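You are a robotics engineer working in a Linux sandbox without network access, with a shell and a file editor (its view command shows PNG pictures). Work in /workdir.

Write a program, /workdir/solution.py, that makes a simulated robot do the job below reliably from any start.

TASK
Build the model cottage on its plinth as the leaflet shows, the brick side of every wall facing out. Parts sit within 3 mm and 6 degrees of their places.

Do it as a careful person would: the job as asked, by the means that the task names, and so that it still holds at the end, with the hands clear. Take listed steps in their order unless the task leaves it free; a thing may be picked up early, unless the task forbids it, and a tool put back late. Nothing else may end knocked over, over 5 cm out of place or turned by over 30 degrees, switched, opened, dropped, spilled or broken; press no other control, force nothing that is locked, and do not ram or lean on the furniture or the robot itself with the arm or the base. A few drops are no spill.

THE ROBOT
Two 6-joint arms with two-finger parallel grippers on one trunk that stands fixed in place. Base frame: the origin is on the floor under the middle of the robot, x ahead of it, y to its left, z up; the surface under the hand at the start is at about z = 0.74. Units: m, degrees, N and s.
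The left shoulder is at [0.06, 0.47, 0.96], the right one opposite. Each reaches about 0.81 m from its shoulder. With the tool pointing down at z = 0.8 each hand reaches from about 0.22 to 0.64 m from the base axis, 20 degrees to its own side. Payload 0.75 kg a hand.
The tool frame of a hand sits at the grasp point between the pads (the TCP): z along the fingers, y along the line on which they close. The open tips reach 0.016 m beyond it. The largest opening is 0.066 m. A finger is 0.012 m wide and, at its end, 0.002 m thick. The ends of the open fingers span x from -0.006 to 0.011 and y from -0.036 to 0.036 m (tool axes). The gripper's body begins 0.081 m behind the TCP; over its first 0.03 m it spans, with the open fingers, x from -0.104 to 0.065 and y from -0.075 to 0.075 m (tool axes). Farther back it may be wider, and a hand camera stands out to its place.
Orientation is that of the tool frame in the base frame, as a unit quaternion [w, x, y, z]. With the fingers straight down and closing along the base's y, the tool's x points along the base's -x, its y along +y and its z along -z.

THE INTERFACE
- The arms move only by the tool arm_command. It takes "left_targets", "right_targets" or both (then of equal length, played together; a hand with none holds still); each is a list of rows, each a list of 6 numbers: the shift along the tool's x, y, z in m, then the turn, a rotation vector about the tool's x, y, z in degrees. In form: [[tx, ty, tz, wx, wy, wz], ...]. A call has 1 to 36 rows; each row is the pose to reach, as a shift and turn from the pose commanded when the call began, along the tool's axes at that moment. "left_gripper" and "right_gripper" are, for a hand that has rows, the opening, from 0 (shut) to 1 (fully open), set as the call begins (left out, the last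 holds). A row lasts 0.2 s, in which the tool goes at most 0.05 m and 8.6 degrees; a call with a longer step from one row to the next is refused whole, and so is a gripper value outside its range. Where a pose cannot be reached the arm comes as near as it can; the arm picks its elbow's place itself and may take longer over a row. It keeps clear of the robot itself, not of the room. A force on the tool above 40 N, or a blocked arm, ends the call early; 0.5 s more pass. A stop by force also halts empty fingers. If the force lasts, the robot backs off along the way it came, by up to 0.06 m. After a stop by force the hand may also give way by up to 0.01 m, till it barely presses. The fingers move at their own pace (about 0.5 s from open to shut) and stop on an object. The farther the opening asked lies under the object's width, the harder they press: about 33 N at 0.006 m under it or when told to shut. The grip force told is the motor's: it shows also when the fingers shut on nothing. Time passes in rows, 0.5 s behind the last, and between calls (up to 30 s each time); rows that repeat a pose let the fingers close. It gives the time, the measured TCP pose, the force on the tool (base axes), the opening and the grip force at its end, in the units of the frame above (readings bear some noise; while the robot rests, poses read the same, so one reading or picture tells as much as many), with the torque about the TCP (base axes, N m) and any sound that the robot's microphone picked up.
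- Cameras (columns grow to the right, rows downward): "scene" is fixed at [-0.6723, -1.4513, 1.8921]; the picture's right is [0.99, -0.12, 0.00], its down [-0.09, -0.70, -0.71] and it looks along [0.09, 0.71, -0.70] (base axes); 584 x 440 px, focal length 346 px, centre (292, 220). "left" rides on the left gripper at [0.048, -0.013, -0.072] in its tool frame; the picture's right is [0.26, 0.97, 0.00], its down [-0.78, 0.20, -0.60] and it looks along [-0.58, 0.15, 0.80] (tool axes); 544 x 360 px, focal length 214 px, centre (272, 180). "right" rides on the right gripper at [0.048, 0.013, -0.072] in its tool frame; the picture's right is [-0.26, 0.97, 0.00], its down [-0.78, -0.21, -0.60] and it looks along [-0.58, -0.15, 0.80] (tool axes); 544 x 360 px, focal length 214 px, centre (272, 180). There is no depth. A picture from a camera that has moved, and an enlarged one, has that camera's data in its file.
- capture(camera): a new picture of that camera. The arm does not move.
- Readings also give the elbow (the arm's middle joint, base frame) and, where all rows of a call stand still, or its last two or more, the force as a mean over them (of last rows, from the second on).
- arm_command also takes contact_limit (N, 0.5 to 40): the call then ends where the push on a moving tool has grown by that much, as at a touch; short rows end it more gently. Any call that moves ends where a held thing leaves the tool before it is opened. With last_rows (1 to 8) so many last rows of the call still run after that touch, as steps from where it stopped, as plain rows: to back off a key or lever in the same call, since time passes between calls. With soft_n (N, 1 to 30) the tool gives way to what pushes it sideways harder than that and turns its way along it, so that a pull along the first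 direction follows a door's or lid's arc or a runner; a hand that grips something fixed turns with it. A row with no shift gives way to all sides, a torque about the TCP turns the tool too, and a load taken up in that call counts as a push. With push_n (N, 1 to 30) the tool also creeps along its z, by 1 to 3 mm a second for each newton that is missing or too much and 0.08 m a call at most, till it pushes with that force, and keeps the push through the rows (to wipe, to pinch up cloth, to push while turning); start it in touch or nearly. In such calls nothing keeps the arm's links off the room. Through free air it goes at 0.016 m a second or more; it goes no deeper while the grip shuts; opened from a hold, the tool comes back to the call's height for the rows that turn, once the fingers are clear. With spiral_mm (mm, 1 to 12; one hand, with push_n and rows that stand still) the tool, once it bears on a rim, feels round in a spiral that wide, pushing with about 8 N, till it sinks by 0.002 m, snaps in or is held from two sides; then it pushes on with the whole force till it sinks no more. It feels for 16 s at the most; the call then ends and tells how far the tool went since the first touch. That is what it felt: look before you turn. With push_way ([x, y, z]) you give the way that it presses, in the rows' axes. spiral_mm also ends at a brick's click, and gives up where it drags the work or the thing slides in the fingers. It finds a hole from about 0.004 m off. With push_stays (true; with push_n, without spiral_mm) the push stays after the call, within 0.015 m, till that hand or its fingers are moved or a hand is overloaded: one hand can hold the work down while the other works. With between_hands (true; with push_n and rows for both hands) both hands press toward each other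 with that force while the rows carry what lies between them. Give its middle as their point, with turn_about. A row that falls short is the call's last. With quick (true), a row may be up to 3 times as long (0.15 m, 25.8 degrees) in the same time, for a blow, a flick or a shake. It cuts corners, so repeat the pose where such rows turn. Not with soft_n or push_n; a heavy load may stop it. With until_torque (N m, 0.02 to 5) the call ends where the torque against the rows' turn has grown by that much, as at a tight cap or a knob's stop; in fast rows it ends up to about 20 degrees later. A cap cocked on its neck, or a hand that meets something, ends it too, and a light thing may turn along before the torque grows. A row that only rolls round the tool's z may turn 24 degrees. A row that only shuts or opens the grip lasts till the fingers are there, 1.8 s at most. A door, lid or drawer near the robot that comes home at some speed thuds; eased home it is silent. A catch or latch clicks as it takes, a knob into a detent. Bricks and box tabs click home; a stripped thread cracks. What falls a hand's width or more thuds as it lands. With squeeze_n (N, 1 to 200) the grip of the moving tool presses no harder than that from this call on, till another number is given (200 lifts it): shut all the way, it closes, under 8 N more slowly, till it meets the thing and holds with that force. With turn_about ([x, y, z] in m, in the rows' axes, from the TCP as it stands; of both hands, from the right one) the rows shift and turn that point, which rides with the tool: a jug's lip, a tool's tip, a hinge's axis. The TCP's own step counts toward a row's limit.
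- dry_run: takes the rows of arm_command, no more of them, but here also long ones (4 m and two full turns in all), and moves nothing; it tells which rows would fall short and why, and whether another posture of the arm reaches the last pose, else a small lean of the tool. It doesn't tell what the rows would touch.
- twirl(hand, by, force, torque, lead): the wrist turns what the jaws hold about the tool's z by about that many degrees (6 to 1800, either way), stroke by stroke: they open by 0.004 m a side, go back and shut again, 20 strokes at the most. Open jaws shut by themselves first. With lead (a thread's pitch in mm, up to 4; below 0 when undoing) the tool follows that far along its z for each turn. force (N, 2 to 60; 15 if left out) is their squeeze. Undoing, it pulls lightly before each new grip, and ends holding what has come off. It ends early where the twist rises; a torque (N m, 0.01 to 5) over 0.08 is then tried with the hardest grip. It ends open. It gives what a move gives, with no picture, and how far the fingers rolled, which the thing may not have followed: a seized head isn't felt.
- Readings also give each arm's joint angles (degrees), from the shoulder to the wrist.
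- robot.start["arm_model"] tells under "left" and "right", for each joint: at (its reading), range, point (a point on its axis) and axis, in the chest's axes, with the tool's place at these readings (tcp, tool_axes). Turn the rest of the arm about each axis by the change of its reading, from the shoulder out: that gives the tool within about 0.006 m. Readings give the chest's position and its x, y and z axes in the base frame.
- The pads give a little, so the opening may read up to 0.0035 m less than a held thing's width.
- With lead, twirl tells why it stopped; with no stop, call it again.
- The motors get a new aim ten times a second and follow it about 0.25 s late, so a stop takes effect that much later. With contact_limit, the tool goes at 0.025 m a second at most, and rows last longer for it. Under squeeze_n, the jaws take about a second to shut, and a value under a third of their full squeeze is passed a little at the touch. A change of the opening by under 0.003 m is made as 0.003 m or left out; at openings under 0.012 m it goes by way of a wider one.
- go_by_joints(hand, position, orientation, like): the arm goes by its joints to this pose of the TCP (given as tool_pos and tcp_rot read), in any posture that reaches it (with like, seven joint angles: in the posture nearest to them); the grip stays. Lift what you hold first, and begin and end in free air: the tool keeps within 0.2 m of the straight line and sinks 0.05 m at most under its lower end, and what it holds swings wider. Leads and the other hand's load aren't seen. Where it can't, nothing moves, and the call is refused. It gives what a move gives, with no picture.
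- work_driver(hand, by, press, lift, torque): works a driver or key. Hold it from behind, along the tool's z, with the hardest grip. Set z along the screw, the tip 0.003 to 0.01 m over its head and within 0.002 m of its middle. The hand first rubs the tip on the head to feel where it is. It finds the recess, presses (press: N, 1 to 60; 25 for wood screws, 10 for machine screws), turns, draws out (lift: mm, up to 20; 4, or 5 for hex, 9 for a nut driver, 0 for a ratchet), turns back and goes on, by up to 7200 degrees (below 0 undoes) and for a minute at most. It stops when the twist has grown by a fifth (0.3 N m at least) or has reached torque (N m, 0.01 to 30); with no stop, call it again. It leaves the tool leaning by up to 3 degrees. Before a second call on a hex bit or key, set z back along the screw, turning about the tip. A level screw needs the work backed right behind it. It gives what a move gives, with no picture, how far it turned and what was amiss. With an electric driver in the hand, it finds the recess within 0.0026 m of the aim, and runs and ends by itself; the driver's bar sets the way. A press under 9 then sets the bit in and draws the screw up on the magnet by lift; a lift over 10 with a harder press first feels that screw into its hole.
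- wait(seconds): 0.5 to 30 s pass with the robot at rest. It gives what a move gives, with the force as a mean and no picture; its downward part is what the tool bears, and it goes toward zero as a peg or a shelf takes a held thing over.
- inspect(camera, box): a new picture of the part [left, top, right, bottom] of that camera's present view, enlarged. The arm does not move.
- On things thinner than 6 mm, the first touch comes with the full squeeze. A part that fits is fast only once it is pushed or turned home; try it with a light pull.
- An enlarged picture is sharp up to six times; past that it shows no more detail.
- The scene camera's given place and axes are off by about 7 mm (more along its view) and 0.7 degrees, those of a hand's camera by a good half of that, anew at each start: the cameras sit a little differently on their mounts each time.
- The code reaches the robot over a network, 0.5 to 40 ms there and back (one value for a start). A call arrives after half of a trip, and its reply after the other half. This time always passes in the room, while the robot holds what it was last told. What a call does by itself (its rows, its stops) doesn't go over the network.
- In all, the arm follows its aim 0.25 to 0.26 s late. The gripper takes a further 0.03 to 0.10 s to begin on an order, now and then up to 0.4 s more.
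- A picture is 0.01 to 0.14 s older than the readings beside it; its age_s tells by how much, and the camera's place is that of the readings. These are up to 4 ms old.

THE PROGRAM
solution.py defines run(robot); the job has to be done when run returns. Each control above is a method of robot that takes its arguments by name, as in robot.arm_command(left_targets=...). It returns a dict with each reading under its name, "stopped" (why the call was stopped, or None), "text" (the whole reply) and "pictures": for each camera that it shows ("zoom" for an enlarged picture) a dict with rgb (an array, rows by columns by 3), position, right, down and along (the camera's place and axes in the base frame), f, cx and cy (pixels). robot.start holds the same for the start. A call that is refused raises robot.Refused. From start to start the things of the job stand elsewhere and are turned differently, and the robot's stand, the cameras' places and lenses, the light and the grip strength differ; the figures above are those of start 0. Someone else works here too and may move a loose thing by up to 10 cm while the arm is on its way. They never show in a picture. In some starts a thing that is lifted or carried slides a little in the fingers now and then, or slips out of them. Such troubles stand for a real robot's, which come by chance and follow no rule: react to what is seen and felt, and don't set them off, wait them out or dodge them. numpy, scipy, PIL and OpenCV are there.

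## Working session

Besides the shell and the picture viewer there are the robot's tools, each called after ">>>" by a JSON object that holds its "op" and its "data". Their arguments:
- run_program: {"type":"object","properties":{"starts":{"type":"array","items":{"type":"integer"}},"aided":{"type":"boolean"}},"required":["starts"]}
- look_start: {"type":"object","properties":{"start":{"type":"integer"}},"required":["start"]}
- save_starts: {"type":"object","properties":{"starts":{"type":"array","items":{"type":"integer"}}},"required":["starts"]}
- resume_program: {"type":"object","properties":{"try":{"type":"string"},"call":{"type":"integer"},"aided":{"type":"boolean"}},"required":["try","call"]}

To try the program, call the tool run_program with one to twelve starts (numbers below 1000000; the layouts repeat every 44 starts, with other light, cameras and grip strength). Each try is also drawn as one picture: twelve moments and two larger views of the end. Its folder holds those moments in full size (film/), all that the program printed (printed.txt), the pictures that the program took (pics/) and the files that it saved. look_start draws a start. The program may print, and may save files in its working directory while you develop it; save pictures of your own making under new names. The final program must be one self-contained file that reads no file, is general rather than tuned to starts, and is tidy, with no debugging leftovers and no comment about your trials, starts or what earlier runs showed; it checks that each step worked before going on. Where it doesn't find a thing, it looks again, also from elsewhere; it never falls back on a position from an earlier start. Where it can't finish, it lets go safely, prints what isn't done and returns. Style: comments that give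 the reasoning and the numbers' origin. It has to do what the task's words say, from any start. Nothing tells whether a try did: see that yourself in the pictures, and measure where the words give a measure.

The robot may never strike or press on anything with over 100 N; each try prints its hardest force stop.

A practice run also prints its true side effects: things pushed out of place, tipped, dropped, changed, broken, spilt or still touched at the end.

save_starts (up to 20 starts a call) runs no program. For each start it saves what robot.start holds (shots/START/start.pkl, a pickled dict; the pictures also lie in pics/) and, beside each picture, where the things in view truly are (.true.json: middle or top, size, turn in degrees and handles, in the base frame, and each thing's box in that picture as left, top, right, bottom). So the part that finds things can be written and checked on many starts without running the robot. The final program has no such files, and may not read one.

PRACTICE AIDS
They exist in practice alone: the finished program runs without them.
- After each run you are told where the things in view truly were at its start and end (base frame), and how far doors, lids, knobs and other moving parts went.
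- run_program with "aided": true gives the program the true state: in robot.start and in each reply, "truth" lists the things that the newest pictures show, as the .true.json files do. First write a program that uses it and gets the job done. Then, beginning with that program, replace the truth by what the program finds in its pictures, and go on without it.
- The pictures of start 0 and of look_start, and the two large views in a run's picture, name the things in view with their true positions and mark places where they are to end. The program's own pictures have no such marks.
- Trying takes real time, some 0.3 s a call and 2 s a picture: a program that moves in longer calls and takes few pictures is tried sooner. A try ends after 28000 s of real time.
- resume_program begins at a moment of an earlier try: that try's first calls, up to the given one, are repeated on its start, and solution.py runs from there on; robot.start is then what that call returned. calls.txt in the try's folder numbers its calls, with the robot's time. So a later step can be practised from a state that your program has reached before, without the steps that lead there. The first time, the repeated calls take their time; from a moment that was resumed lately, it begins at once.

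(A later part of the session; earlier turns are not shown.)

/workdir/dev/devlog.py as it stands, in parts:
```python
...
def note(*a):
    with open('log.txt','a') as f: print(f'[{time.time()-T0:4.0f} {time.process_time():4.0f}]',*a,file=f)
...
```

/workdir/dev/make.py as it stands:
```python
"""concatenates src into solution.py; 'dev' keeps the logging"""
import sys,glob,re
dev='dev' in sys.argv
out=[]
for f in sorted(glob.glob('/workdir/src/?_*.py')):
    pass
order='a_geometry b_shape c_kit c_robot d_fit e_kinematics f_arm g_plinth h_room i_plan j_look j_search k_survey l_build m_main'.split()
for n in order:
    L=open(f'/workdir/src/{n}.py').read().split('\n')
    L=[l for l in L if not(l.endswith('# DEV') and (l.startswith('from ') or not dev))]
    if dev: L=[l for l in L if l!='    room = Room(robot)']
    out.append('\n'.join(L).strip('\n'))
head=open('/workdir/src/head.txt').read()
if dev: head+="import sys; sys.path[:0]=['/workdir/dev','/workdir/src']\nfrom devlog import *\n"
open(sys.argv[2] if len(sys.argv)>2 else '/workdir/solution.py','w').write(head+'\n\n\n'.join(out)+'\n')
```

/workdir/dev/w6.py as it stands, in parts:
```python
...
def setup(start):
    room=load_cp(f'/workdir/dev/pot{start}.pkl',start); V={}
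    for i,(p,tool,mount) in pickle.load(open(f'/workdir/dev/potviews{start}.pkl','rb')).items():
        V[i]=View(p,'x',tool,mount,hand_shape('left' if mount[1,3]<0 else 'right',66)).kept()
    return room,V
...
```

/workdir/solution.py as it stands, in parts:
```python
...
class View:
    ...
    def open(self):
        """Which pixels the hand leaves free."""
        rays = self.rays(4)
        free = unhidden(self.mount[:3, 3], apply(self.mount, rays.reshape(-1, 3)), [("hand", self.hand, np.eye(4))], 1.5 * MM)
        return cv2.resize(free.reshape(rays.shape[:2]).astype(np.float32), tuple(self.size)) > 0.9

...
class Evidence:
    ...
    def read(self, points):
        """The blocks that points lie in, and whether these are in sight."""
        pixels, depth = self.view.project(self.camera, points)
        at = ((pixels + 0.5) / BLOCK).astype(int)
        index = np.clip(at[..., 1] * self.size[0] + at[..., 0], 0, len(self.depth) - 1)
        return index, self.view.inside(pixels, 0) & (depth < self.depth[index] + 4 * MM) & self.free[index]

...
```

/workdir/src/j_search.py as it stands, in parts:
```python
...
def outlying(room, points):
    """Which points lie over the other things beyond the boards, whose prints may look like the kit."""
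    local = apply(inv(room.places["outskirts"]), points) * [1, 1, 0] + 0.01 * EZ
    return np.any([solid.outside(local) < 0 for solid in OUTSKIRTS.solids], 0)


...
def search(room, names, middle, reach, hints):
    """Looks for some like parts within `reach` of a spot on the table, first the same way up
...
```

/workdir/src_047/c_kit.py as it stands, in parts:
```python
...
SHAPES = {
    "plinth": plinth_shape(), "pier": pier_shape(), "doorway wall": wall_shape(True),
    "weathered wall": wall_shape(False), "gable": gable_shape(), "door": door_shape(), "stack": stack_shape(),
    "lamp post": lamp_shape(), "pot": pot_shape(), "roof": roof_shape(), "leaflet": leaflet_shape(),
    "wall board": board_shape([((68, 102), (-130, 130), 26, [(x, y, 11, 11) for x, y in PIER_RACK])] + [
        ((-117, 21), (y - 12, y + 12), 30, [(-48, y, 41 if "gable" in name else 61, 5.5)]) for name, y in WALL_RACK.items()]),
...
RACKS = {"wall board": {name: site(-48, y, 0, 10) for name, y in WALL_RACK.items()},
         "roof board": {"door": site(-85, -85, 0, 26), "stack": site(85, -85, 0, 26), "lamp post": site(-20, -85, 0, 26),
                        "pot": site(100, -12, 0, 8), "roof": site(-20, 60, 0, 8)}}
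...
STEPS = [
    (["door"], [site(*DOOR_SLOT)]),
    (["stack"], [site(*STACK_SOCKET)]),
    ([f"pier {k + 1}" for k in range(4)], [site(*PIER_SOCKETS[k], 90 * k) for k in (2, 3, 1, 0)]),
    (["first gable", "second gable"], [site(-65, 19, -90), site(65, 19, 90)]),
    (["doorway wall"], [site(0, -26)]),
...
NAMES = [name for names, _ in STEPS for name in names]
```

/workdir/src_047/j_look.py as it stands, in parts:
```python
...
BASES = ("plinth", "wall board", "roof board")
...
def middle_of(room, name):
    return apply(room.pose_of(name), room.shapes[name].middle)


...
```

```bash
cd /workdir; cat src/l_build.py src/m_main.py
```

```text
from k_survey import *  # DEV

# ----------------------------------------------------------------------------
# Taking, handing over and building in
# ----------------------------------------------------------------------------


def close_on(room, side, name, grasp, width, sides, slack, landmarks=()):
    """From before a thing: measures it, goes to it and shuts the fingers, which find it `width` wide at most."""
    arm = room.arms[side]
    for _ in range(3):
        if not look(room, sides, name, slack, landmarks):
            raise Trouble(f"the {name} is not where it was")
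        tool = room.pose_of(name) @ grasp
        distance, angle = apart(arm.tool, tool @ BACK)
        if distance < 9 * MM and angle < 5 * DEG:
            break
        room.slide(side, tool @ BACK)
    for tolerance in (2.5, 3, 3.5, 4):      # a short correction scatters more than a new approach does
        room.slide(side, tool @ pose(0.55 * BACK[:3, 3]))
        room.feel(side, tool, stride=0.008)
        note("close", name, change_to(tool, arm.tool) / spread(1, 1), arm.force)  # DEV
        if apart(arm.tool, tool)[0] < tolerance * MM:
            break
    else:
        room.blocked.append((side, tool))
        raise Trouble(f"the {side} hand met something on its way to the {name}")
    opening = arm.width
    arm.grip(0)
    if not part_of(name).width - 3.5 * MM < arm.width < width + 1.5 * MM:     # the pads give by up to 3.5 mm
        found = arm.width
        arm.grip(opening)
        raise Trouble(f"the {side} hand shut to {found / MM:.1f} mm, which is not the {name}")
    room.held[side], room.widths[side] = (name, inv(grasp)), arm.width


def take_hold(room, name, side, grasp, width):
    """Grips a thing at rest, which takes up so much room between the fingers."""
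    tool = room.places[name] @ grasp
    room.arms[side].grip(approach_costs(room, side, tool[None], room.bodies((), [name]), width)[1][0])
    room.go(side, inverse(side, tool @ BACK), [tool, shifted(tool, EZ * lift_height(room, name))])
    close_on(room, side, name, grasp, width, [side], LOOSE_SLACK, neighbours(room, middle_of(room, name), [name]))


def pick(room, name, side, grasp, width):
    arm, lift = room.arms[side], lift_height(room, name)
    take_hold(room, name, side, grasp, width)
    take_away(room, name)
    if room.feel(side, shifted(arm.tool, EZ * lift)):
        raise Trouble(f"the {name} is caught")
    note("lifted", name, arm.width, arm.force)  # DEV


def hand_over(room, name, giver, take):
    taker, width, play = OTHER[giver], part_of(name).width, TIGHT + 3 * MM
    posture = meeting(room, name, giver, inv(room.held[giver][1]), take)
    if posture is None:
        raise Trouble(f"the hands cannot meet with the {name}")
    room.go(giver, posture)
    room.arms[taker].grip(width + play)
    room.go(taker, inverse(taker, room.pose_of(name) @ take @ BACK))
    close_on(room, taker, name, take, width, SIDES, GRIP_SLACK)
    note("both hold", room.arms[giver].force, room.arms[taker].force)  # DEV
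    room.arms[giver].grip(span(room, giver, name) + play)
    del room.held[giver]
    room.slide(giver, room.arms[giver].tool @ BACK)
    room.check_load(taker)


def let_go(room, side, base=None):
    """Opens the fingers as far as there is room, and draws them back."""
    arm, name = room.arms[side], room.held[side][0]
    T = room.pose_of(name)
    arm.grip(approach_costs(room, side, arm.tool[None], room.bodies((), [name]), span(room, side, name))[1][0])
    del room.held[side]
    if name not in room.built:
        put(room, name, T, base)
    room.slide(side, arm.tool @ BACK, touching=True)


def swivel(room, name):
    """A loose part that no arm can well take as it lies turns to the pads when they shut on it
    askew. Does that if it helps, and tells whether it did."""
    part, T, others = part_of(name), room.places[name], room.bodies((), [name])
    in_a_hole = clearance(solids_of([(name, part.shape, T[None])]), solids_of(others), 0.01)[0] < -5 * MM
    if in_a_hole or pick_costs(room, name).min() < BARELY:
        return False
    pads, options = T @ part.grasps[0] @ pose(PAD), []
    for side, angle in itertools.product(SIDES, np.array([-45, -30, -15, 15, 30, 45]) * DEG):
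        tools = pose(pads[:, :3, 3], rot(EZ * angle) @ pads[:, :3, :3]) @ pose(-PAD)
        width = min((part.width + 0.02 * abs(np.sin(angle))) / np.cos(angle), FULL_OPENING - TIGHT)     # pads 20 mm wide
        costs = (approach_costs(room, side, tools, others + [(name, part.shape, T)], width)[0] + part.grasps[1] + 3 * abs(angle) +
                 0.5 * rise_costs(room, side, tools, others, part.width, (0, lift_height(room, name))))
        options.append((costs.min(), side, inv(T) @ tools[costs.argmin()], width))
    cost, side, grasp, width = min(options, key=lambda option: option[0])
    note("swivel", name, cost, side, width, (T @ grasp)[:3, 2], apply(grasp, PAD) / MM)  # DEV
    if cost < BARELY:
        take_hold(room, name, side, grasp, width)
        note("swivelled", room.arms[side].width, room.arms[side].force)  # DEV
        let_go(room, side)
        lose(room, name)
    return cost < BARELY


def turn_plinth(room, name, site):
    """If no arm can well bring a part to its site, turns the plinth and draws it nearer by its stack, gripped as
    low as can be: to 16 degrees and 20 mm from where it first lay at the most. Tells whether it did."""
    def reach(state):
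        return min(place_costs(state, name, state.places["plinth"] @ site, side, part_of(name).grasps[0])[0].min() for side in SIDES)

    if "stack" not in room.built or reach(room) < BARELY:
        return False
    stack, options = PARTS["stack"], []
    grasps = stack.grasps[0]
    for turn, shift in itertools.product((-16, 16), (0, -20)):
        after = room.imagined()
        move_base(after, "plinth", nudged(room.first_plinth, spread((0, 0, turn), (shift, 0, 0))))
        gap = clearance(solids_of([(None, SHAPES["plinth"], after.places["plinth"][None])]),
                        solids_of([body for body in room.bodies(()) if body[0] in RACKS]), 0.01)[0]
        for side in SIDES if gap > 5 * MM else ():
            costs = sum(approach_costs(state, side, state.places["stack"] @ grasps, state.bodies((), ["stack"]), stack.width)[0]
                        for state in (room, after)) + 30 * (grasps @ np.r_[PAD, 1])[:, 2]
            options.append((costs.min() + reach(after), side, grasps[costs.argmin()], after.places["plinth"]))
    cost, side, grasp, goal = min(options, key=lambda option: option[0], default=[np.inf] * 4)
    note("turn plinth", [round(o[0], 1) for o in options])  # DEV
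    if cost < BARELY:
        take_hold(room, "stack", side, grasp, stack.width)
        riding = inv(room.arms[side].tool) @ room.places["plinth"]
        try:
            room.feel(side, goal @ inv(riding))
            note("turned", change_to(goal @ inv(riding), room.arms[side].tool) / spread(1, 1), room.arms[side].force)  # DEV
        finally:
            move_base(room, "plinth", room.arms[side].tool @ riding)
            let_go(room, side)
        with keeping_high(room):
            find_again(room, "plinth")
            note("plinth off its goal", change_to(goal, room.places["plinth"]) / spread(1, 1))  # DEV
        review(room, BASES[:2])
    return cost < BARELY


class Insertion:
    """Builds in the part that a hand holds, while the other hand's camera watches. Heights count from its seat."""

    def __init__(self, room, side, site):
        self.room, self.side, self.arm, self.site = room, side, room.arms[side], site
        self.name = room.held[side][0]
        self.part = part_of(self.name)
        # Walls slide between two piers, and the pot goes on the stack. These guides stand loosely, so the
        # part is aimed at their tops as they are seen. The roof hides the stack, and is aimed by the plinth.
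        kind = "stack" if self.name == "pot" else "pier" if self.part.entry > 0.05 else None
        self.guides = sorted((n for n in room.built if kind_of(n) == kind), key=lambda n: apart(room.built[n], site)[0])[:2]
        self.lean = np.zeros(3)
        self.hover = self.part.entry + HOVER

    def target(self, height):
        return shifted(self.room.places["plinth"] @ self.site, EZ * height + self.lean)

    def tool(self, height):
        return self.target(height) @ inv(self.room.held[self.side][1])

    def miss(self, height, points):
        """How far the part is from where it should be at that height, at points near it."""
        return apply(self.room.pose_of(self.name) @ inv(self.target(height)), points) - points

    def mouths(self):
        """Where the part first meets what it goes into."""
        tops = [top_of(self.room, n, self.room.places[n]) for n in (["stack"] if self.name == "roof" else self.guides)]
        return np.array(tops or [self.target(0)[:3, 3]])

    def placing(self):
        """The cost, the best way round and the height to let go at, for the part as it is held."""
        room = self.room
        return [x[0] for x in place_costs(room, self.name, room.places["plinth"] @ self.site, self.side, inv(room.held[self.side][1])[None])]

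    def way(self):
        """The hand's poses from waiting to drawing back."""
        last = self.tool(self.placing()[2])
        return np.array([self.tool(self.hover), self.tool(self.part.entry), last, last @ BACK])

    def sight(self, move, guesses=(None,), limit=0.6 * MM):
        room = self.room
        way = [("unknown", shape, T) for q in inverse(self.side, self.way()) if np.isfinite(q).all()
               for _, shape, T in room.links(self.side, q, self.part.width + ROOMY)]
        fit = observe(room, self.side, self.name, GRIP_SLACK, self.guides, self.mouths().mean(0), way, move, guesses, limit)
        if not fit:
            raise Trouble(f"the {self.name} is not seen in the hand")
        if self.guides:
            back = room.places["plinth"] @ inv(fit.poses["plinth"])
            self.lean = (np.mean([top_of(room, n, back @ fit.poses[n]) for n in self.guides], 0) - self.mouths().mean(0)) * [1, 1, 0]

    def line_up(self):
        """Brings the part to just over its place. The joints stick and slip, the more so on a
        short way; so where the readings are off, it comes down anew from higher up."""
        height = self.part.entry + 4 * MM
        for attempt in range(5):
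            if attempt or np.abs(self.miss(self.hover, self.mouths())[:, :2]).max() > 2 * MM:
                self.room.slide(self.side, self.tool(self.hover + 6 * MM))
            self.room.slide(self.side, self.tool(height))
            note("  line up", self.miss(height, self.mouths()).ravel() / MM)  # DEV
            if np.abs(self.miss(height, self.mouths())[:, :2]).max() < (0.7 + 0.15 * attempt) * MM:
                break

    def press(self, height, jiggles):
        """Whether the hand goes down to that height. The arm is soft: each millimetre that it
        falls short presses with one or two newtons."""
        room, arm = self.room, self.arm
        room.feel(self.side, self.tool(height))
        for size in (*jiggles, None):
            note("  press", size, round(height / MM), change_to(self.tool(height), arm.tool) / spread(1, 1), arm.force)  # DEV
            if arm.tool[2, 3] - self.tool(height)[2, 3] < 2.5 * MM:
                return True
            if size:
                arm.jiggle(room.line(self.side, [self.tool(height)])[-1], size)
                room.check_load(self.side)
        return False

    def enter(self, height):
        """Whether the part gets in. A tenon is pushed along its own axis; a broad part that rests
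        on one of its guides swings in the fingers instead, which only the cameras tell."""
        self.line_up()
        if not self.guides and self.name != "roof":
            return self.press(height, (1, 2))
        if not (self.press(height + 3.5 * MM, ()) and self.press(height, ())):
            return False
        lean = self.lean
        self.sight(move=False, limit=1.2 * MM)
        if self.name == "pot":      # which hides the stack's top now
            self.lean = lean
        miss = self.miss(height, self.mouths() + self.lean)
        note("  entered", miss.ravel() / MM)  # DEV
        return max(np.abs(miss[:, :2]).max(), miss[:, 2].max(), np.ptp(miss[:, 2])) < 4.5 * MM

    def lower(self, inside):
        """Takes the part down from just inside its place; tells whether it may be let go. The roof is
        not pressed on the stack, nor left on it; by friction alone the hand may lag 7 mm."""
        roof = self.name == "roof"
        for height in np.arange(self.placing()[2] - 0.5 * MM, inside - 2 * MM, 0.022)[::-1]:
            if not (self.press(height, () if roof else (1, 2)) or roof and (self.arm.tool - self.tool(height))[2, 3] < 7 * MM):
                return not roof
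        return True

    def release(self):
        """Lets go and looks how the part sits. If that was short of its seat, it may have stuck anywhere on its way down."""
        room, name = self.room, self.name
        left = room.pose_of(name)[2, 3] - self.target(0)[2, 3]
        note("seat", left / MM, self.arm.force)  # DEV
        let_go(room, self.side, "plinth")
        room.places[name] = self.target(0)
        guesses = [T for height in np.arange(0, max(left, 0) + 4 * MM, 6 * MM) for T in twins_of(room, name, self.target(height))]
        if not observe(room, self.side, name, spread(2, 1.5), (), middle_of(room, name), (), False, guesses, 0.9 * MM):
            raise Trouble(f"the {name} is not seen in its place")
        if not (judge(room, name, room.places[name], 0.75) or look_closely(room, name, "plinth", 0.85)):
            raise Trouble(f"the {name} does not sit right")

    def arrive(self):
        """Brings the part to where it waits over its place, and tells whether that was far.
        If so it comes straight down the last 3 cm, as far as the arm's reach allows."""
        room, side, goal = self.room, self.side, self.tool(self.hover)
        far = np.greater(apart(self.arm.tool, goal), (0.025, 12 * DEG)).any()
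        if far:
            above = inverse(side, shifted(goal, 0.03 * EZ))
            room.go(side, above if allowed(above) else inverse(side, goal), self.way())
        room.slide(side, goal)
        return far

    def run(self):
        room, side, name, inside = self.room, self.side, self.name, self.part.entry - 9 * MM
        for attempt in range(9):
            cost, turn, _ = self.placing()
            if not np.isfinite(cost):
                raise Trouble(f"the {name} has shifted in the hand")
            self.site = self.site @ turn
            self.sight(self.arrive() or attempt % 3 == 0, twins_of(room, name, room.pose_of(name)))
            distance, angle = apart(room.pose_of(name), self.target(self.hover))
            note("hover", name, "lean", self.lean / MM, change_to(self.target(self.hover), room.pose_of(name)) / spread(1, 1))  # DEV
            # The arm's errors change with its posture, so a long correction is looked at again.
            if distance < 9 * MM and angle < 3 * DEG and np.isfinite(self.placing()[0]):
                if self.enter(inside) and self.lower(inside):
                    return self.release()
                room.slide(side, shifted(self.arm.tool, EZ * (self.tool(self.hover) - self.arm.tool)[2, 3]), touching=True)
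        raise Trouble(f"the {name} does not go into its place")


def build(room, name, series, site):
    """Takes a part through a series of grasps to its site."""
    note("plan", name, [(s, (apply(g, PAD) / MM).round(), g[:3, 2]) for s, g in series])  # DEV
    if not room.held:
        pick(room, name, *series[0], part_of(name).width)
    for (giver, _), (_, take) in zip(series, series[1:]):
        hand_over(room, name, giver, take)
    checkpoint(room, "holding " + name)  # DEV
    Insertion(room, series[-1][0], site).run()
from l_build import *  # DEV

# ----------------------------------------------------------------------------
# The job, and getting over troubles
# ----------------------------------------------------------------------------


def get_clear(room):
    """An empty hand goes first, as it may be round what the other one holds."""
    for side in sorted(SIDES, key=lambda side: side in room.held):
        with contextlib.suppress(Trouble):
            room.draw_back(side)


def remeasure_grip(room, side):
    """Shows a held part to the other hand, high over the kit. It may have swung about the pads,
    or have been taken for a lookalike."""
    name, grasp = room.held[side]
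    if not any(room.visit(side, q, 0.03) for q in meeting_postures(side)[:5]):
        return
    views, T, shape = [], room.pose_of(name), room.shapes[name]
    scope = apply(T, shape.middle) + box_corners(*[(-shape.bounds.radius, shape.bounds.radius)] * 3)
    for _ in range(3):
        eyes = [(view.tool @ view.mount)[:3, 3] for view in views]
        watch(room, OTHER[side], [(*skin(room, name), 1.0)], room.bodies([side]), eyes)
        views.append(room.arms[OTHER[side]].picture(scope).kept())
    views.append(room.arms[side].picture(scope))
    swings = [pose(PAD, rot(EY * angle * DEG)) @ pose(-PAD) for angle in range(-90, 91, 15)]
    guesses = [room.arms[side].tool @ swing @ grasp for swing in swings] + list(twins_of(room, name, T)[1:])
    fit = recognise(room, views, name, 2 * GRIP_SLACK, (), guesses)
    if fit:
        adopt(room, fit, name)


def pinch_up(room, name):
    """A thin part that lies flat offers no faces, so the fingertips take it by its edges, a millimetre
    over what it lies on; the other hand will take it from there. Tells whether they did."""
    T, options, tip = room.places[name], [], PAD + 6 * MM * EZ
    inward, tilts = EY if T[2, 1] < 0 else -EY, np.arange(-45, 46, 15) * DEG
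    for (x, z, angle, width), sign, side in itertools.product(PINCHES.get(name, ()), (-1, 1), SIDES):
        closing = sign * rot(-EY * angle * DEG) @ EX
        R = np.c_[cross(closing, inward), closing, inward] @ about(1, tilts)
        grasps = pose(((x, 0, z) + np.outer(2 - 5 * np.abs(np.sin(tilts)), inward)) * MM - R @ tip, R)
        tools = shifted(T @ grasps, 3 * MM * EZ)      # the tips may well touch down
        costs = approach_costs(room, side, tools, room.bodies(()), width * MM)[0] + 4 * np.abs(tilts)
        costs += 0.5 * rise_costs(room, side, tools, room.bodies((), [name]), width * MM, (0, lift_height(room, name)))
        costs += RANDOM.exponential(0.5 * room.setbacks)
        options.append((costs.min(), side, grasps[costs.argmin()], width * MM))
    cost, side, grasp, width = min(options, key=lambda option: option[0], default=[np.inf] * 4)
    note("pinch", name, cost, side, width, T[:3], [round(o[0], 1) for o in options])  # DEV
    if np.isfinite(cost):
        note("  at", apply(grasp, tip) / MM, (T @ grasp)[:3, 2])  # DEV
        pick(room, name, side, grasp, width)
        remeasure_grip(room, side)
    return np.isfinite(cost)


def set_down(room, side):
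    """Lowers a held part on to a free spot of the table, on its broadest side that the hand allows, and lets go."""
    name, grasp = room.held[side]
    shape, n, others = room.shapes[name], 3000, room.bodies(())
    turns = Rotation.create_group("O").as_matrix()[RANDOM.integers(24, size=n)]
    T = pose(RANDOM.uniform((0.26, -0.6, 0), (0.6, 0.6, 0), (n, 3)), about(2, RANDOM.uniform(0, 7, n)) @ turns)
    heights = T[:, 2, :3] @ shape.corners.T
    T[:, 2, 3] = TABLE - heights.min(1)
    tools = T @ inv(grasp)
    costs = approach_costs(room, side, tools, others, span(room, side, name))[0] + 30 * np.ptp(heights, axis=1)
    free = clearance(solids_of([(name, shape, T)]), solids_of(real(others)), 0.03) > 0.02
    on_table = T[:, 0, 3] > room.places["outskirts"][0, 3] - 0.18 + shape.bounds.radius
    for k in cheapest(np.where(free & on_table, costs, np.inf), 20):
        above = inverse(side, shifted(tools[k], 0.04 * EZ))
        if allowed(above) and room.visit(side, above):
            room.feel(side, shifted(tools[k], -3 * MM * EZ))
            let_go(room, side)
            return
    raise Trouble(f"there is no place to put the {name} down")


def recover(room):
    """After a trouble nothing is taken on trust."""
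    get_clear(room)
    for side in list(room.held):
        remeasure_grip(room, side)
    review(room, BASES)


def make_way(room, names, site):
    """For when no series of grasps takes any of some like parts to the next site."""
    for side in list(room.held):
        return set_down(room, side)
    for name in names:
        T = room.places[name]
        if judge(room, name, T, 2):     # walled in a little off its place, or seen badly: it has to do
            room.doubtful[name] = T
            return None
    if not (turn_plinth(room, names[0], site) or any(swivel(room, name) or pinch_up(room, name) for name in names)):
        raise Trouble(f"no arm can both take the {names[0]} and build it in")


def work(room):
    """Goes on from wherever things stand, till the cottage is built and has been looked over."""
    for _ in range(3 * len(NAMES)):
        find_lost(room)
        steps = [[name for name in names if name not in room.built] for names, _ in STEPS]
        names = next((names for names in steps if names), None)
        if not names:
            review(room, ["plinth"])
            if len(room.built) == len(NAMES):
                return
            continue
        checkpoint(room, "before " + names[0])  # DEV
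        for side in [side for side in room.held if room.held[side][0] not in names]:
            set_down(room, side)
        sites = free_sites(room, names[0])
        chosen = plan(room, names, sites)
        if not chosen:
            make_way(room, names, sites[0])
        elif room.held or not swivel(room, chosen[0]):
            build(room, *chosen, sites[0])
            room.setbacks = 0


def finish(room):
    """Leaves the hands empty and clear, and says how far the job has got."""
    for side in list(room.held):
        with contextlib.suppress(Trouble, room.robot.Refused):
            get_clear(room)
            set_down(room, side)
    with contextlib.suppress(Trouble, room.robot.Refused):
        get_clear(room)
        room.go_home()
    missing = [name for name in NAMES if name not in room.built]
    print("Not built in: " + ", ".join(missing) + "." if missing else "The cottage is built.")
    if room.doubtful:
        print("Not seen to sit right: " + ", ".join(room.doubtful) + ".")


def run(robot):
    room = Room(robot)
    room = dev_start(robot, globals())  # DEV
    for attempt in range(20):
        try:
            if attempt and "leaflet" in room.places:
                recover(room)
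            survey(room)
            work(room)
            break
        except (Trouble, robot.Refused, ValueError, LookupError) as trouble:     # the last two: a picture that makes no sense
            print(f"Trouble: {trouble}.")
            note("TROUBLE", trouble if isinstance(trouble, Trouble) else __import__("traceback").format_exc()); checkpoint(room, "trouble")  # DEV
            room.setbacks += 1
            if room.setbacks > 5:
                break
    finish(room)
```

```bash
cd /workdir; grep -n -A8 "^OUTSKIRTS" src/*.py; cat > dev/w8.py <<'E'
from w6 import *
start=int(sys.argv[1]); room,V=setup(start); I=sorted(V)
name='pot'; shape=SHAPES[name]
old=room.places['roof board']@RACKS['roof board'][name]; j_search.note=print; j_search.note_views=lambda f:0
room.places.pop(name,None); room.lost[name]=old
def gather(room,points,count,scope=None,taken=()):
    print('gather',count)
    if count==6: return [V[i] for i in I[:6]]
    return [V[i] for i in (I[6:9] if len(I)==9 else I[:3])]
j_search.gather=gather
t=time.time()
print(j_search.search(room,[name],old[:3,3],0.16,[old,room.places['plinth']@STEPS[-1][1][0]]),time.time()-t)
print(room.places.get(name),room.unsure)
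print('outlying',[(n,j_search.outlying(room,middle_of(room,n)[None])) for n in room.places if n in NAMES or n in BASES])
E
cd dev; (python w8.py 1013 > /tmp/a.txt 2>&1 &  python w8.py 1018 > /tmp/b.txt 2>&1; wait); cat /tmp/a.txt /tmp/b.txt
```

```text
src/c_robot.py:42:OUTSKIRTS = block_shape(box_corners((-150, 480), (-800, -440), (0, 50)), box_corners((-150, 480), (520, 800), (0, 50)),
src/c_robot.py-43-                        box_corners((-800, 480), (715, 800), (0, 1200)), box_corners((80, 480), (-800, -740), (0, 1200)))
gather 6
  likeliest pot [ 0.39 -0.35  0.75] 441 ['0.64/19', '0.64/19', '0.64/18', '0.64/18']
gather 3
  likeliest pot [ 0.4  -0.35  0.75] 217 ['0.67/13', '0.66/13', '0.66/13', '0.66/12']
True 24.51505947113037
[[-0.85  0.52 -0.02  0.4 ]
 [-0.52 -0.85  0.01 -0.35]
 [-0.01  0.02  1.    0.75]
 [ 0.    0.    0.    1.  ]] set()
outlying [('plinth', array([False])), ('wall board', array([False])), ('roof board', array([False])), ('door', array([False])), ('stack', array([False])), ('pier 1', array([False])), ('pier 2', array([False])), ('pier 3', array([False])), ('pier 4', array([False])), ('first gable', array([False])), ('second gable', array([False])), ('doorway wall', array([False])), ('weathered wall', array([False])), ('roof', array([False])), ('lamp post', array([False])), ('pot', array([False]))]
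gather 6
  likeliest pot [ 0.55 -0.44  0.75] 461 ['0.55/18', '0.55/18', '0.55/18', '0.55/18']
gather 3
  likeliest pot [ 0.55 -0.44  0.75] 237 ['0.55/16', '0.56/16', '0.56/15', '0.55/14']
True 28.41507887840271
[[-0.63 -0.78 -0.01  0.55]
 [ 0.78 -0.63  0.01 -0.44]
 [-0.01 -0.    1.    0.75]
 [ 0.    0.    0.    1.  ]] set()
outlying [('plinth', array([False])), ('wall board', array([False])), ('roof board', array([False])), ('door', array([False])), ('stack', array([False])), ('pier 1', array([False])), ('pier 2', array([False])), ('pier 3', array([False])), ('pier 4', array([False])), ('first gable', array([False])), ('second gable', array([False])), ('doorway wall', array([False])), ('weathered wall', array([False])), ('roof', array([False])), ('lamp post', array([False])), ('pot', array([False]))]
```

```bash
cd /workdir; python dev/make.py; python dev/lint.py; grep -c "DEV\|note(" solution.py; python -c "import ast;ast.parse(open('solution.py').read());import solution;print('ok')"; cp solution.py dev/sol_clean_048.py; cp -r src src_048; wc -l solution.py
```

```text
unused local grid 182 pitch
unused local within 318 x
unused local within 318 y
unused local within 318 by
unused local best_edges 792 best
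unused local votes 957 name
unused local votes 957 frame
unused local genexpr 1192 k
unused local bodies 1337 without
unused local gaps 1564 opening
unused local gaps 1564 tools
unused local approach_costs 1617 others
unused local approach_costs 1617 way
unused local rise_costs 1627 tools
unused local pick_costs 1639 lift
unused local pick_costs 1639 tools
unused local pick_costs 1639 covered
unused local lambda 1749 c
unused local plan 1756 grasps
unused local plan 1756 blurred
unused local plan 1756 site
unused local plan 1756 pick
unused local neighbours 1828 point
unused local neighbours 1828 reach
unused local recognise 1880 views
unused local recognise 1880 slack
unused local recognise 1880 landmarks
unused local recognise 1880 factor
unused local genexpr 1919 k
unused local lookalikes 2041 size
unused local outlying 2089 local
unused local gather 2140 scope
unused local confirm 2197 table
unused local sight 2280 misfits
unused local free_sites 2385 names
unused local sight 2653 back
unused local remeasure_grip 2773 grasp
unused globals {'DOWN', '_'}
unused methods []
unused attrs set()
dups set()
long lines [(520, 137), (926, 139), (1574, 137), (1843, 136), (1956, 139), (2345, 138), (2646, 141)]
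109     """Directions without those that repeat an earlier one or its opposite."""
696     def open(self):
2064     """Improves each of some poses by trial and error, a share of the trials being lookalikes;
2182         trial = room.imagined()
2183         put(trial, name, T)
2184         fit = measure(trial, views, name, spread(3, 2.5))
2200     views, trial = [], room.imagined()
2202         put(trial, name, T)
2203         views += gather(trial, skin(trial, name, count=60)[0], 3, surround(trial, name, 0.025), views)
2329             trial = room.imagined()
2330             put(trial, base, shifted(T, -EZ * SHAPES[base].solids[0].corners[:, 2].max()))
2332                 put(trial, name, trial.places[base] @ riders[name], base)
2333             fit = measure(trial, views, base, spread((0.05, 0.05, 2), (5, 5, 0.2)), [*riders] + ["plinth"] * (base != "plinth"))
2336                 room.__dict__.update(trial.__dict__)
2360     trial = room.imagined()
2361     put(trial, "leaflet", guesses[0])
2362     views = gather(trial, apply(guesses[0], SHAPES["leaflet"].edges[::3, 0] + (0, -0.01, 0.01)), 3, surround(trial, "leaflet", 0.07))
2363     fit = recognise(trial, views, "leaflet", spread((0.5, 0.3, 2), (12, 8, 1)), BASES, guesses)
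2888     print("Not built in: " + ", ".join(missing) + "." if missing else "The cottage is built.")
2890         print("Not seen to sit right: " + ", ".join(room.doubtful) + ".")
2903             print(f"Trouble: {trouble}.")
0
ok
2907 solution.py
```

>>> {"op": "run_program", "data": {"starts": [1027,1029,1031,1033,1035,1014,1057,1062]}}

```text
start 1027: the program ran to its end; ended at 1464 s after 555 calls; force stops 0; side effects: none; picture: runs/048_start1027/film.png
truly, at the start (base frame, m): cottage plinth middle [0.411, -0.007, 0.753], turned -89.0 degrees; corner pier middle [0.3, 0.089, 0.752], turned 2.0 degrees; corner pier middle [0.374, 0.2, 0.794], turned -90.0 degrees; corner pier middle [0.446, 0.2, 0.794], turned -90.0 degrees; corner pier middle [0.557, 0.119, 0.783], turned 151.0 degrees; doorway wall middle [0.295, 0.333, 0.786], turned -90.0 degrees; weathered wall middle [0.36, 0.333, 0.786], turned -90.0 degrees; gable wall middle [0.435, 0.333, 0.81], turned -90.0 degrees; gable wall middle [0.51, 0.333, 0.81], turned -90.0 degrees; model door middle [0.325, -0.17, 0.79], turned -90.0 degrees; chimney stack middle [0.325, -0.34, 0.839], turned -90.0 degrees; model lamp post middle [0.325, -0.235, 0.799], turned -90.0 degrees; slate roof middle [0.47, -0.235, 0.784], turned -90.0 degrees; chimney pot middle [0.398, -0.355, 0.76], turned -90.0 degrees; roof parts board middle [0.41, -0.255, 0.753], turned -90.0 degrees; wall parts board middle [0.41, 0.285, 0.755], turned -90.0 degrees
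truly, at the end (base frame, m): cottage plinth middle [0.412, -0.007, 0.753], turned -89.0 degrees; corner pier middle [0.476, -0.07, 0.794], turned 91.0 degrees; corner pier middle [0.386, -0.072, 0.794], turned 1.0 degrees; corner pier middle [0.474, 0.059, 0.794], turned -179.0 degrees; corner pier middle [0.384, 0.058, 0.794], turned -89.0 degrees; doorway wall middle [0.386, -0.007, 0.802], turned -89.0 degrees; weathered wall middle [0.475, -0.006, 0.802], turned 91.0 degrees; gable wall middle [0.429, 0.059, 0.826], turned -179.0 degrees; gable wall middle [0.432, -0.071, 0.826], turned 1.0 degrees; model door middle [0.393, 0.015, 0.79], turned -89.0 degrees; chimney stack middle [0.431, -0.037, 0.84], turned -89.0 degrees; model lamp post middle [0.346, -0.096, 0.799], turned -89.0 degrees; slate roof middle [0.43, -0.006, 0.866], turned -89.0 degrees; chimney pot middle [0.431, -0.037, 0.931], turned -89.0 degrees; folded t-shirt middle [0.42, -0.563, 0.771], turned -89.0 degrees; folded t-shirt middle [0.428, -0.558, 0.75], turned -91.0 degrees
The cottage is built.

start 1029: the program ran to its end; ended at 1366 s after 519 calls; force stops 0; side effects: none; picture: runs/048_start1029/film.png
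truly, at the start (base frame, m): cottage plinth middle [0.443, 0.105, 0.753], turned -83.0 degrees; corner pier middle [0.302, 0.3, 0.794], turned -90.0 degrees; corner pier middle [0.394, 0.238, 0.769], turned -165.0 degrees; corner pier middle [0.446, 0.3, 0.794], turned -90.0 degrees; corner pier middle [0.569, 0.321, 0.783], turned 98.0 degrees; doorway wall middle [0.295, 0.433, 0.786], turned -90.0 degrees; weathered wall middle [0.36, 0.433, 0.786], turned -90.0 degrees; gable wall middle [0.435, 0.433, 0.81], turned -90.0 degrees; gable wall middle [0.51, 0.433, 0.81], turned -90.0 degrees; model door middle [0.322, -0.075, 0.79], turned -88.0 degrees; chimney stack middle [0.328, -0.245, 0.839], turned -88.0 degrees; model lamp post middle [0.324, -0.14, 0.799], turned -88.0 degrees; slate roof middle [0.469, -0.136, 0.784], turned -88.0 degrees; chimney pot middle [0.401, -0.258, 0.76], turned -88.0 degrees; wall parts board middle [0.41, 0.385, 0.755], turned -90.0 degrees; roof parts board middle [0.41, -0.158, 0.753], turned -88.0 degrees
truly, at the end (base frame, m): cottage plinth middle [0.443, 0.105, 0.753], turned -83.0 degrees; corner pier middle [0.408, 0.166, 0.794], turned -82.0 degrees; corner pier middle [0.514, 0.049, 0.794], turned 98.0 degrees; corner pier middle [0.425, 0.037, 0.794], turned 7.0 degrees; corner pier middle [0.497, 0.178, 0.794], turned -173.0 degrees; doorway wall middle [0.417, 0.101, 0.802], turned -83.0 degrees; weathered wall middle [0.506, 0.114, 0.802], turned 97.0 degrees; gable wall middle [0.453, 0.172, 0.826], turned -173.0 degrees; gable wall middle [0.469, 0.043, 0.826], turned 8.0 degrees; model door middle [0.422, 0.125, 0.79], turned -83.0 degrees; chimney stack middle [0.465, 0.078, 0.84], turned -83.0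 degrees; model lamp post middle [0.386, 0.009, 0.799], turned -83.0 degrees; slate roof middle [0.461, 0.107, 0.866], turned -83.0 degrees; chimney pot middle [0.464, 0.078, 0.931], turned 38.0 degrees; folded t-shirt middle [0.42, -0.463, 0.771], turned -89.0 degrees; folded t-shirt middle [0.428, -0.458, 0.75], turned -91.0 degrees
The cottage is built.

start 1031: the program ran to its end; ended at 1481 s after 555 calls; force stops 0; side effects: none; picture: runs/048_start1031/film.png
truly, at the start (base frame, m): cottage plinth middle [0.51, -0.046, 0.753], turned -86.0 degrees; corner pier middle [0.407, 0.143, 0.794], turned -87.0 degrees; corner pier middle [0.478, 0.147, 0.794], turned -87.0 degrees; corner pier middle [0.523, 0.085, 0.771], turned -167.0 degrees; corner pier middle [0.622, 0.154, 0.794], turned -87.0 degrees; doorway wall middle [0.393, 0.275, 0.786], turned -87.0 degrees; weathered wall middle [0.458, 0.279, 0.786], turned -87.0 degrees; gable wall middle [0.532, 0.283, 0.81], turned -87.0 degrees; gable wall middle [0.607, 0.287, 0.81], turned -87.0 degrees; model door middle [0.429, -0.213, 0.79], turned -91.0 degrees; chimney stack middle [0.428, -0.383, 0.839], turned -91.0 degrees; model lamp post middle [0.429, -0.278, 0.799], turned -91.0 degrees; slate roof middle [0.574, -0.279, 0.784], turned -91.0 degrees; chimney pot middle [0.501, -0.399, 0.76], turned -91.0 degrees; roof parts board middle [0.514, -0.299, 0.753], turned -91.0 degrees; wall parts board middle [0.51, 0.233, 0.755], turned -87.0 degrees
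truly, at the end (base frame, m): cottage plinth middle [0.51, -0.046, 0.753], turned -86.0 degrees; corner pier middle [0.568, 0.024, 0.794], turned -176.0 degrees; corner pier middle [0.478, 0.017, 0.794], turned -85.0 degrees; corner pier middle [0.488, -0.112, 0.794], turned 4.0 degrees; corner pier middle [0.578, -0.106, 0.794], turned 94.0 degrees; doorway wall middle [0.483, -0.048, 0.802], turned -86.0 degrees; weathered wall middle [0.573, -0.041, 0.802], turned 95.0 degrees; gable wall middle [0.523, 0.021, 0.826], turned -175.0 degrees; gable wall middle [0.532, -0.109, 0.826], turned 4.0 degrees; model door middle [0.49, -0.025, 0.79], turned -84.0 degrees; chimney stack middle [0.53, -0.074, 0.84], turned -85.0 degrees; model lamp post middle [0.449, -0.139, 0.799], turned -86.0 degrees; slate roof middle [0.528, -0.044, 0.866], turned -86.0 degrees; chimney pot middle [0.53, -0.074, 0.931], turned -84.0 degrees; folded t-shirt middle [0.52, -0.613, 0.771], turned -89.0 degrees
The cottage is built.

start 1033: the program ran to its end; ended at 1573 s after 548 calls; force stops 0; side effects: none; picture: runs/048_start1033/film.png
truly, at the start (base frame, m): cottage plinth middle [0.449, -0.006, 0.753], turned -91.0 degrees; corner pier middle [0.316, 0.24, 0.791], turned 5.0 degrees; corner pier middle [0.436, 0.121, 0.768], turned -91.0 degrees; corner pier middle [0.365, 0.14, 0.783], turned -152.0 degrees; corner pier middle [0.615, 0.24, 0.752], turned 91.0 degrees; doorway wall middle [0.295, 0.333, 0.786], turned -90.0 degrees; weathered wall middle [0.36, 0.333, 0.786], turned -90.0 degrees; gable wall middle [0.435, 0.333, 0.81], turned -90.0 degrees; gable wall middle [0.51, 0.333, 0.81], turned -90.0 degrees; model door middle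 [0.305, -0.179, 0.79], turned -88.0 degrees; chimney stack middle [0.31, -0.349, 0.839], turned -88.0 degrees; model lamp post middle [0.307, -0.244, 0.799], turned -88.0 degrees; slate roof middle [0.452, -0.24, 0.784], turned -88.0 degrees; chimney pot middle [0.383, -0.362, 0.76], turned -88.0 degrees; roof parts board middle [0.393, -0.262, 0.753], turned -88.0 degrees; wall parts board middle [0.41, 0.285, 0.755], turned -90.0 degrees
truly, at the end (base frame, m): cottage plinth middle [0.449, -0.006, 0.753], turned -91.0 degrees; corner pier middle [0.514, 0.058, 0.795], turned 179.0 degrees; corner pier middle [0.421, -0.07, 0.794], turned -1.0 degrees; corner pier middle [0.423, 0.06, 0.794], turned -91.0 degrees; corner pier middle [0.511, -0.072, 0.794], turned 89.0 degrees; doorway wall middle [0.422, -0.004, 0.802], turned -91.0 degrees; weathered wall middle [0.513, -0.007, 0.802], turned 89.0 degrees; gable wall middle [0.468, 0.059, 0.826], turned 178.0 degrees; gable wall middle [0.466, -0.071, 0.826], turned -1.0 degrees; chimney stack middle [0.467, -0.036, 0.84], turned -90.0 degrees; model lamp post middle [0.38, -0.092, 0.799], turned -92.0 degrees; slate roof middle [0.467, -0.006, 0.866], turned -91.0 degrees; chimney pot middle [0.466, -0.036, 0.931], turned -91.0 degrees; folded t-shirt middle [0.42, -0.563, 0.771], turned -89.0 degrees; folded t-shirt middle [0.428, -0.558, 0.75], turned -91.0 degrees; wall parts board middle [0.41, 0.285, 0.755], turned -90.0 degrees
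Trouble: the weathered wall does not sit right.
The cottage is built.

start 1035: the program ran to its end; ended at 1671 s after 599 calls; force stops 0; side effects: none; picture: runs/048_start1035/film.png
truly, at the start (base frame, m): cottage plinth middle [0.463, -0.042, 0.753], turned -85.0 degrees; corner pier middle [0.54, 0.181, 0.791], turned 45.0 degrees; corner pier middle [0.416, 0.144, 0.794], turned -92.0 degrees; corner pier middle [0.488, 0.142, 0.794], turned -92.0 degrees; corner pier middle [0.658, 0.215, 0.783], turned 39.0 degrees; doorway wall middle [0.341, 0.279, 0.786], turned -92.0 degrees; weathered wall middle [0.406, 0.277, 0.786], turned -92.0 degrees; gable wall middle [0.481, 0.275, 0.81], turned -92.0 degrees; gable wall middle [0.556, 0.273, 0.81], turned -92.0 degrees; model door middle [0.364, -0.223, 0.79], turned -87.0 degrees; chimney stack middle [0.371, -0.393, 0.839], turned -87.0 degrees; model lamp post middle [0.367, -0.288, 0.799], turned -87.0 degrees; slate roof middle [0.512, -0.282, 0.784], turned -87.0 degrees; chimney pot middle [0.445, -0.405, 0.76], turned -87.0 degrees; wall parts board middle [0.454, 0.228, 0.755], turned -92.0 degrees; roof parts board middle [0.453, -0.304, 0.753], turned -87.0 degrees
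truly, at the end (base frame, m): cottage plinth middle [0.462, -0.042, 0.753], turned -85.0 degrees; corner pier middle [0.431, 0.021, 0.794], turned -85.0 degrees; corner pier middle [0.531, -0.102, 0.794], turned 95.0 degrees; corner pier middle [0.52, 0.028, 0.794], turned -177.0 degrees; corner pier middle [0.441, -0.11, 0.794], turned 4.0 degrees; doorway wall middle [0.436, -0.044, 0.802], turned -85.0 degrees; weathered wall middle [0.525, -0.037, 0.802], turned 95.0 degrees; gable wall middle [0.475, 0.024, 0.826], turned -176.0 degrees; gable wall middle [0.486, -0.106, 0.826], turned 5.0 degrees; chimney stack middle [0.483, -0.071, 0.84], turned -85.0 degrees; model lamp post middle [0.402, -0.135, 0.799], turned -85.0 degrees; slate roof middle [0.48, -0.041, 0.866], turned -85.0 degrees; chimney pot middle [0.482, -0.071, 0.931], turned -21.0 degrees; folded t-shirt middle [0.47, -0.613, 0.771], turned -89.0 degrees; folded t-shirt middle [0.478, -0.608, 0.75], turned -91.0 degrees; roof parts board middle [0.453, -0.304, 0.753], turned -87.0 degrees
Trouble: the pier 3 has shifted in the hand.
The cottage is built.

start 1014: the program ran to its end; ended at 1429 s after 549 calls; force stops 0; side effects: none; picture: runs/048_start1014/film.png
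truly, at the start (base frame, m): cottage plinth middle [0.421, 0.06, 0.753], turned -95.0 degrees; corner pier middle [0.309, 0.135, 0.752], turned -22.0 degrees; corner pier middle [0.374, 0.25, 0.794], turned -90.0 degrees; corner pier middle [0.446, 0.25, 0.794], turned -90.0 degrees; corner pier middle [0.569, 0.243, 0.783], turned 171.0 degrees; doorway wall middle [0.295, 0.383, 0.786], turned -90.0 degrees; weathered wall middle [0.36, 0.383, 0.786], turned -90.0 degrees; gable wall middle [0.435, 0.383, 0.81], turned -90.0 degrees; gable wall middle [0.51, 0.383, 0.81], turned -90.0 degrees; model door middle [0.333, -0.129, 0.79], turned -89.0 degrees; chimney stack middle [0.337, -0.299, 0.839], turned -89.0 degrees; model lamp post middle [0.334, -0.194, 0.799], turned -89.0 degrees; slate roof middle [0.479, -0.191, 0.784], turned -89.0 degrees; chimney pot middle [0.41, -0.313, 0.76], turned -89.0 degrees; roof parts board middle [0.42, -0.213, 0.753], turned -89.0 degrees; wall parts board middle [0.41, 0.335, 0.755], turned -90.0 degrees
truly, at the end (base frame, m): cottage plinth middle [0.421, 0.06, 0.753], turned -95.0 degrees; corner pier middle [0.478, -0.01, 0.795], turned 85.0 degrees; corner pier middle [0.488, 0.12, 0.794], turned 175.0 degrees; corner pier middle [0.388, -0.003, 0.794], turned -5.0 degrees; corner pier middle [0.399, 0.127, 0.794], turned -95.0 degrees; doorway wall middle [0.393, 0.062, 0.802], turned -94.0 degrees; weathered wall middle [0.483, 0.056, 0.802], turned 86.0 degrees; gable wall middle [0.443, 0.123, 0.826], turned 176.0 degrees; gable wall middle [0.433, -0.006, 0.826], turned -5.0 degrees; model door middle [0.403, 0.083, 0.79], turned -95.0 degrees; chimney stack middle [0.436, 0.028, 0.84], turned -94.0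 degrees; model lamp post middle [0.346, -0.023, 0.799], turned -95.0 degrees; slate roof middle [0.438, 0.059, 0.866], turned -94.0 degrees; chimney pot middle [0.437, 0.028, 0.931], turned -94.0 degrees; folded t-shirt middle [0.42, -0.513, 0.771], turned -89.0 degrees; folded t-shirt middle [0.428, -0.508, 0.75], turned -91.0 degrees
Trouble: the roof is not where it was.
The cottage is built.

start 1057: the program ran to its end; ended at 1462 s after 530 calls; force stops 0; side effects: none; picture: runs/048_start1057/film.png
truly, at the start (base frame, m): cottage plinth middle [0.411, -0.049, 0.753], turned -94.0 degrees; corner pier middle [0.26, 0.055, 0.752], turned 162.0 degrees; corner pier middle [0.353, 0.081, 0.771], turned 86.0 degrees; corner pier middle [0.446, 0.15, 0.794], turned -90.0 degrees; corner pier middle [0.553, 0.053, 0.752], turned -1.0 degrees; doorway wall middle [0.295, 0.283, 0.786], turned -90.0 degrees; weathered wall middle [0.36, 0.283, 0.786], turned -90.0 degrees; gable wall middle [0.435, 0.283, 0.81], turned -90.0 degrees; gable wall middle [0.51, 0.283, 0.81], turned -90.0 degrees; model door middle [0.338, -0.229, 0.79], turned -91.0 degrees; chimney stack middle [0.336, -0.399, 0.839], turned -91.0 degrees; model lamp post middle [0.337, -0.294, 0.799], turned -91.0 degrees; slate roof middle [0.482, -0.295, 0.784], turned -91.0 degrees; chimney pot middle [0.409, -0.415, 0.76], turned -91.0 degrees; wall parts board middle [0.41, 0.235, 0.755], turned -90.0 degrees; roof parts board middle [0.422, -0.315, 0.753], turned -91.0 degrees
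truly, at the end (base frame, m): cottage plinth middle [0.411, -0.049, 0.753], turned -94.0 degrees; corner pier middle [0.38, -0.112, 0.794], turned -4.0 degrees; corner pier middle [0.479, 0.011, 0.794], turned 176.0 degrees; corner pier middle [0.39, 0.018, 0.794], turned -94.0 degrees; corner pier middle [0.469, -0.119, 0.794], turned 85.0 degrees; doorway wall middle [0.385, -0.047, 0.802], turned -94.0 degrees; weathered wall middle [0.475, -0.054, 0.802], turned 85.0 degrees; gable wall middle [0.434, 0.014, 0.826], turned 175.0 degrees; gable wall middle [0.425, -0.115, 0.826], turned -4.0 degrees; chimney stack middle [0.427, -0.08, 0.84], turned -94.0 degrees; model lamp post middle [0.337, -0.132, 0.799], turned -95.0 degrees; slate roof middle [0.43, -0.049, 0.866], turned -94.0 degrees; chimney pot middle [0.427, -0.079, 0.931], turned -94.0 degrees; folded t-shirt middle [0.42, -0.613, 0.771], turned -89.0 degrees; folded t-shirt middle [0.428, -0.608, 0.75], turned -91.0 degrees; roof parts board middle [0.422, -0.315, 0.753], turned -91.0 degrees
The cottage is built.

start 1062: the program ran to its end; ended at 1709 s after 627 calls; force stops 0; side effects: none; picture: runs/048_start1062/film.png
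truly, at the start (base frame, m): cottage plinth middle [0.542, -0.107, 0.753], turned -91.0 degrees; corner pier middle [0.357, 0.051, 0.783], turned 134.0 degrees; corner pier middle [0.435, -0.008, 0.752], turned -8.0 degrees; corner pier middle [0.523, 0.042, 0.783], turned 117.0 degrees; corner pier middle [0.571, 0.021, 0.767], turned -18.0 degrees; doorway wall middle [0.395, 0.233, 0.786], turned -90.0 degrees; weathered wall middle [0.46, 0.233, 0.786], turned -90.0 degrees; gable wall middle [0.535, 0.233, 0.81], turned -90.0 degrees; gable wall middle [0.61, 0.233, 0.81], turned -90.0 degrees; model door middle [0.425, -0.27, 0.79], turned -90.0 degrees; chimney stack middle [0.425, -0.44, 0.839], turned -90.0 degrees; model lamp post middle [0.425, -0.335, 0.799], turned -90.0 degrees; slate roof middle [0.57, -0.335, 0.784], turned -90.0 degrees; chimney pot middle [0.498, -0.455, 0.76], turned -90.0 degrees; roof parts board middle [0.51, -0.355, 0.753], turned -90.0 degrees; wall parts board middle [0.51, 0.185, 0.755], turned -90.0 degrees
truly, at the end (base frame, m): cottage plinth middle [0.542, -0.108, 0.753], turned -91.0 degrees; corner pier middle [0.604, -0.174, 0.794], turned 90.0 degrees; corner pier middle [0.515, -0.042, 0.794], turned -90.0 degrees; corner pier middle [0.514, -0.172, 0.794], turned -1.0 degrees; corner pier middle [0.605, -0.043, 0.794], turned 179.0 degrees; doorway wall middle [0.515, -0.107, 0.802], turned -90.0 degrees; weathered wall middle [0.604, -0.109, 0.802], turned 89.0 degrees; gable wall middle [0.561, -0.043, 0.826], turned 179.0 degrees; gable wall middle [0.558, -0.173, 0.826], turned -1.0 degrees; model door middle [0.523, -0.086, 0.79], turned -91.0 degrees; chimney stack middle [0.56, -0.138, 0.84],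 turned -91.0 degrees; model lamp post middle [0.473, -0.195, 0.799], turned -90.0 degrees; slate roof middle [0.559, -0.109, 0.866], turned -91.0 degrees; chimney pot middle [0.559, -0.139, 0.931], turned -90.0 degrees
The cottage is built.
```

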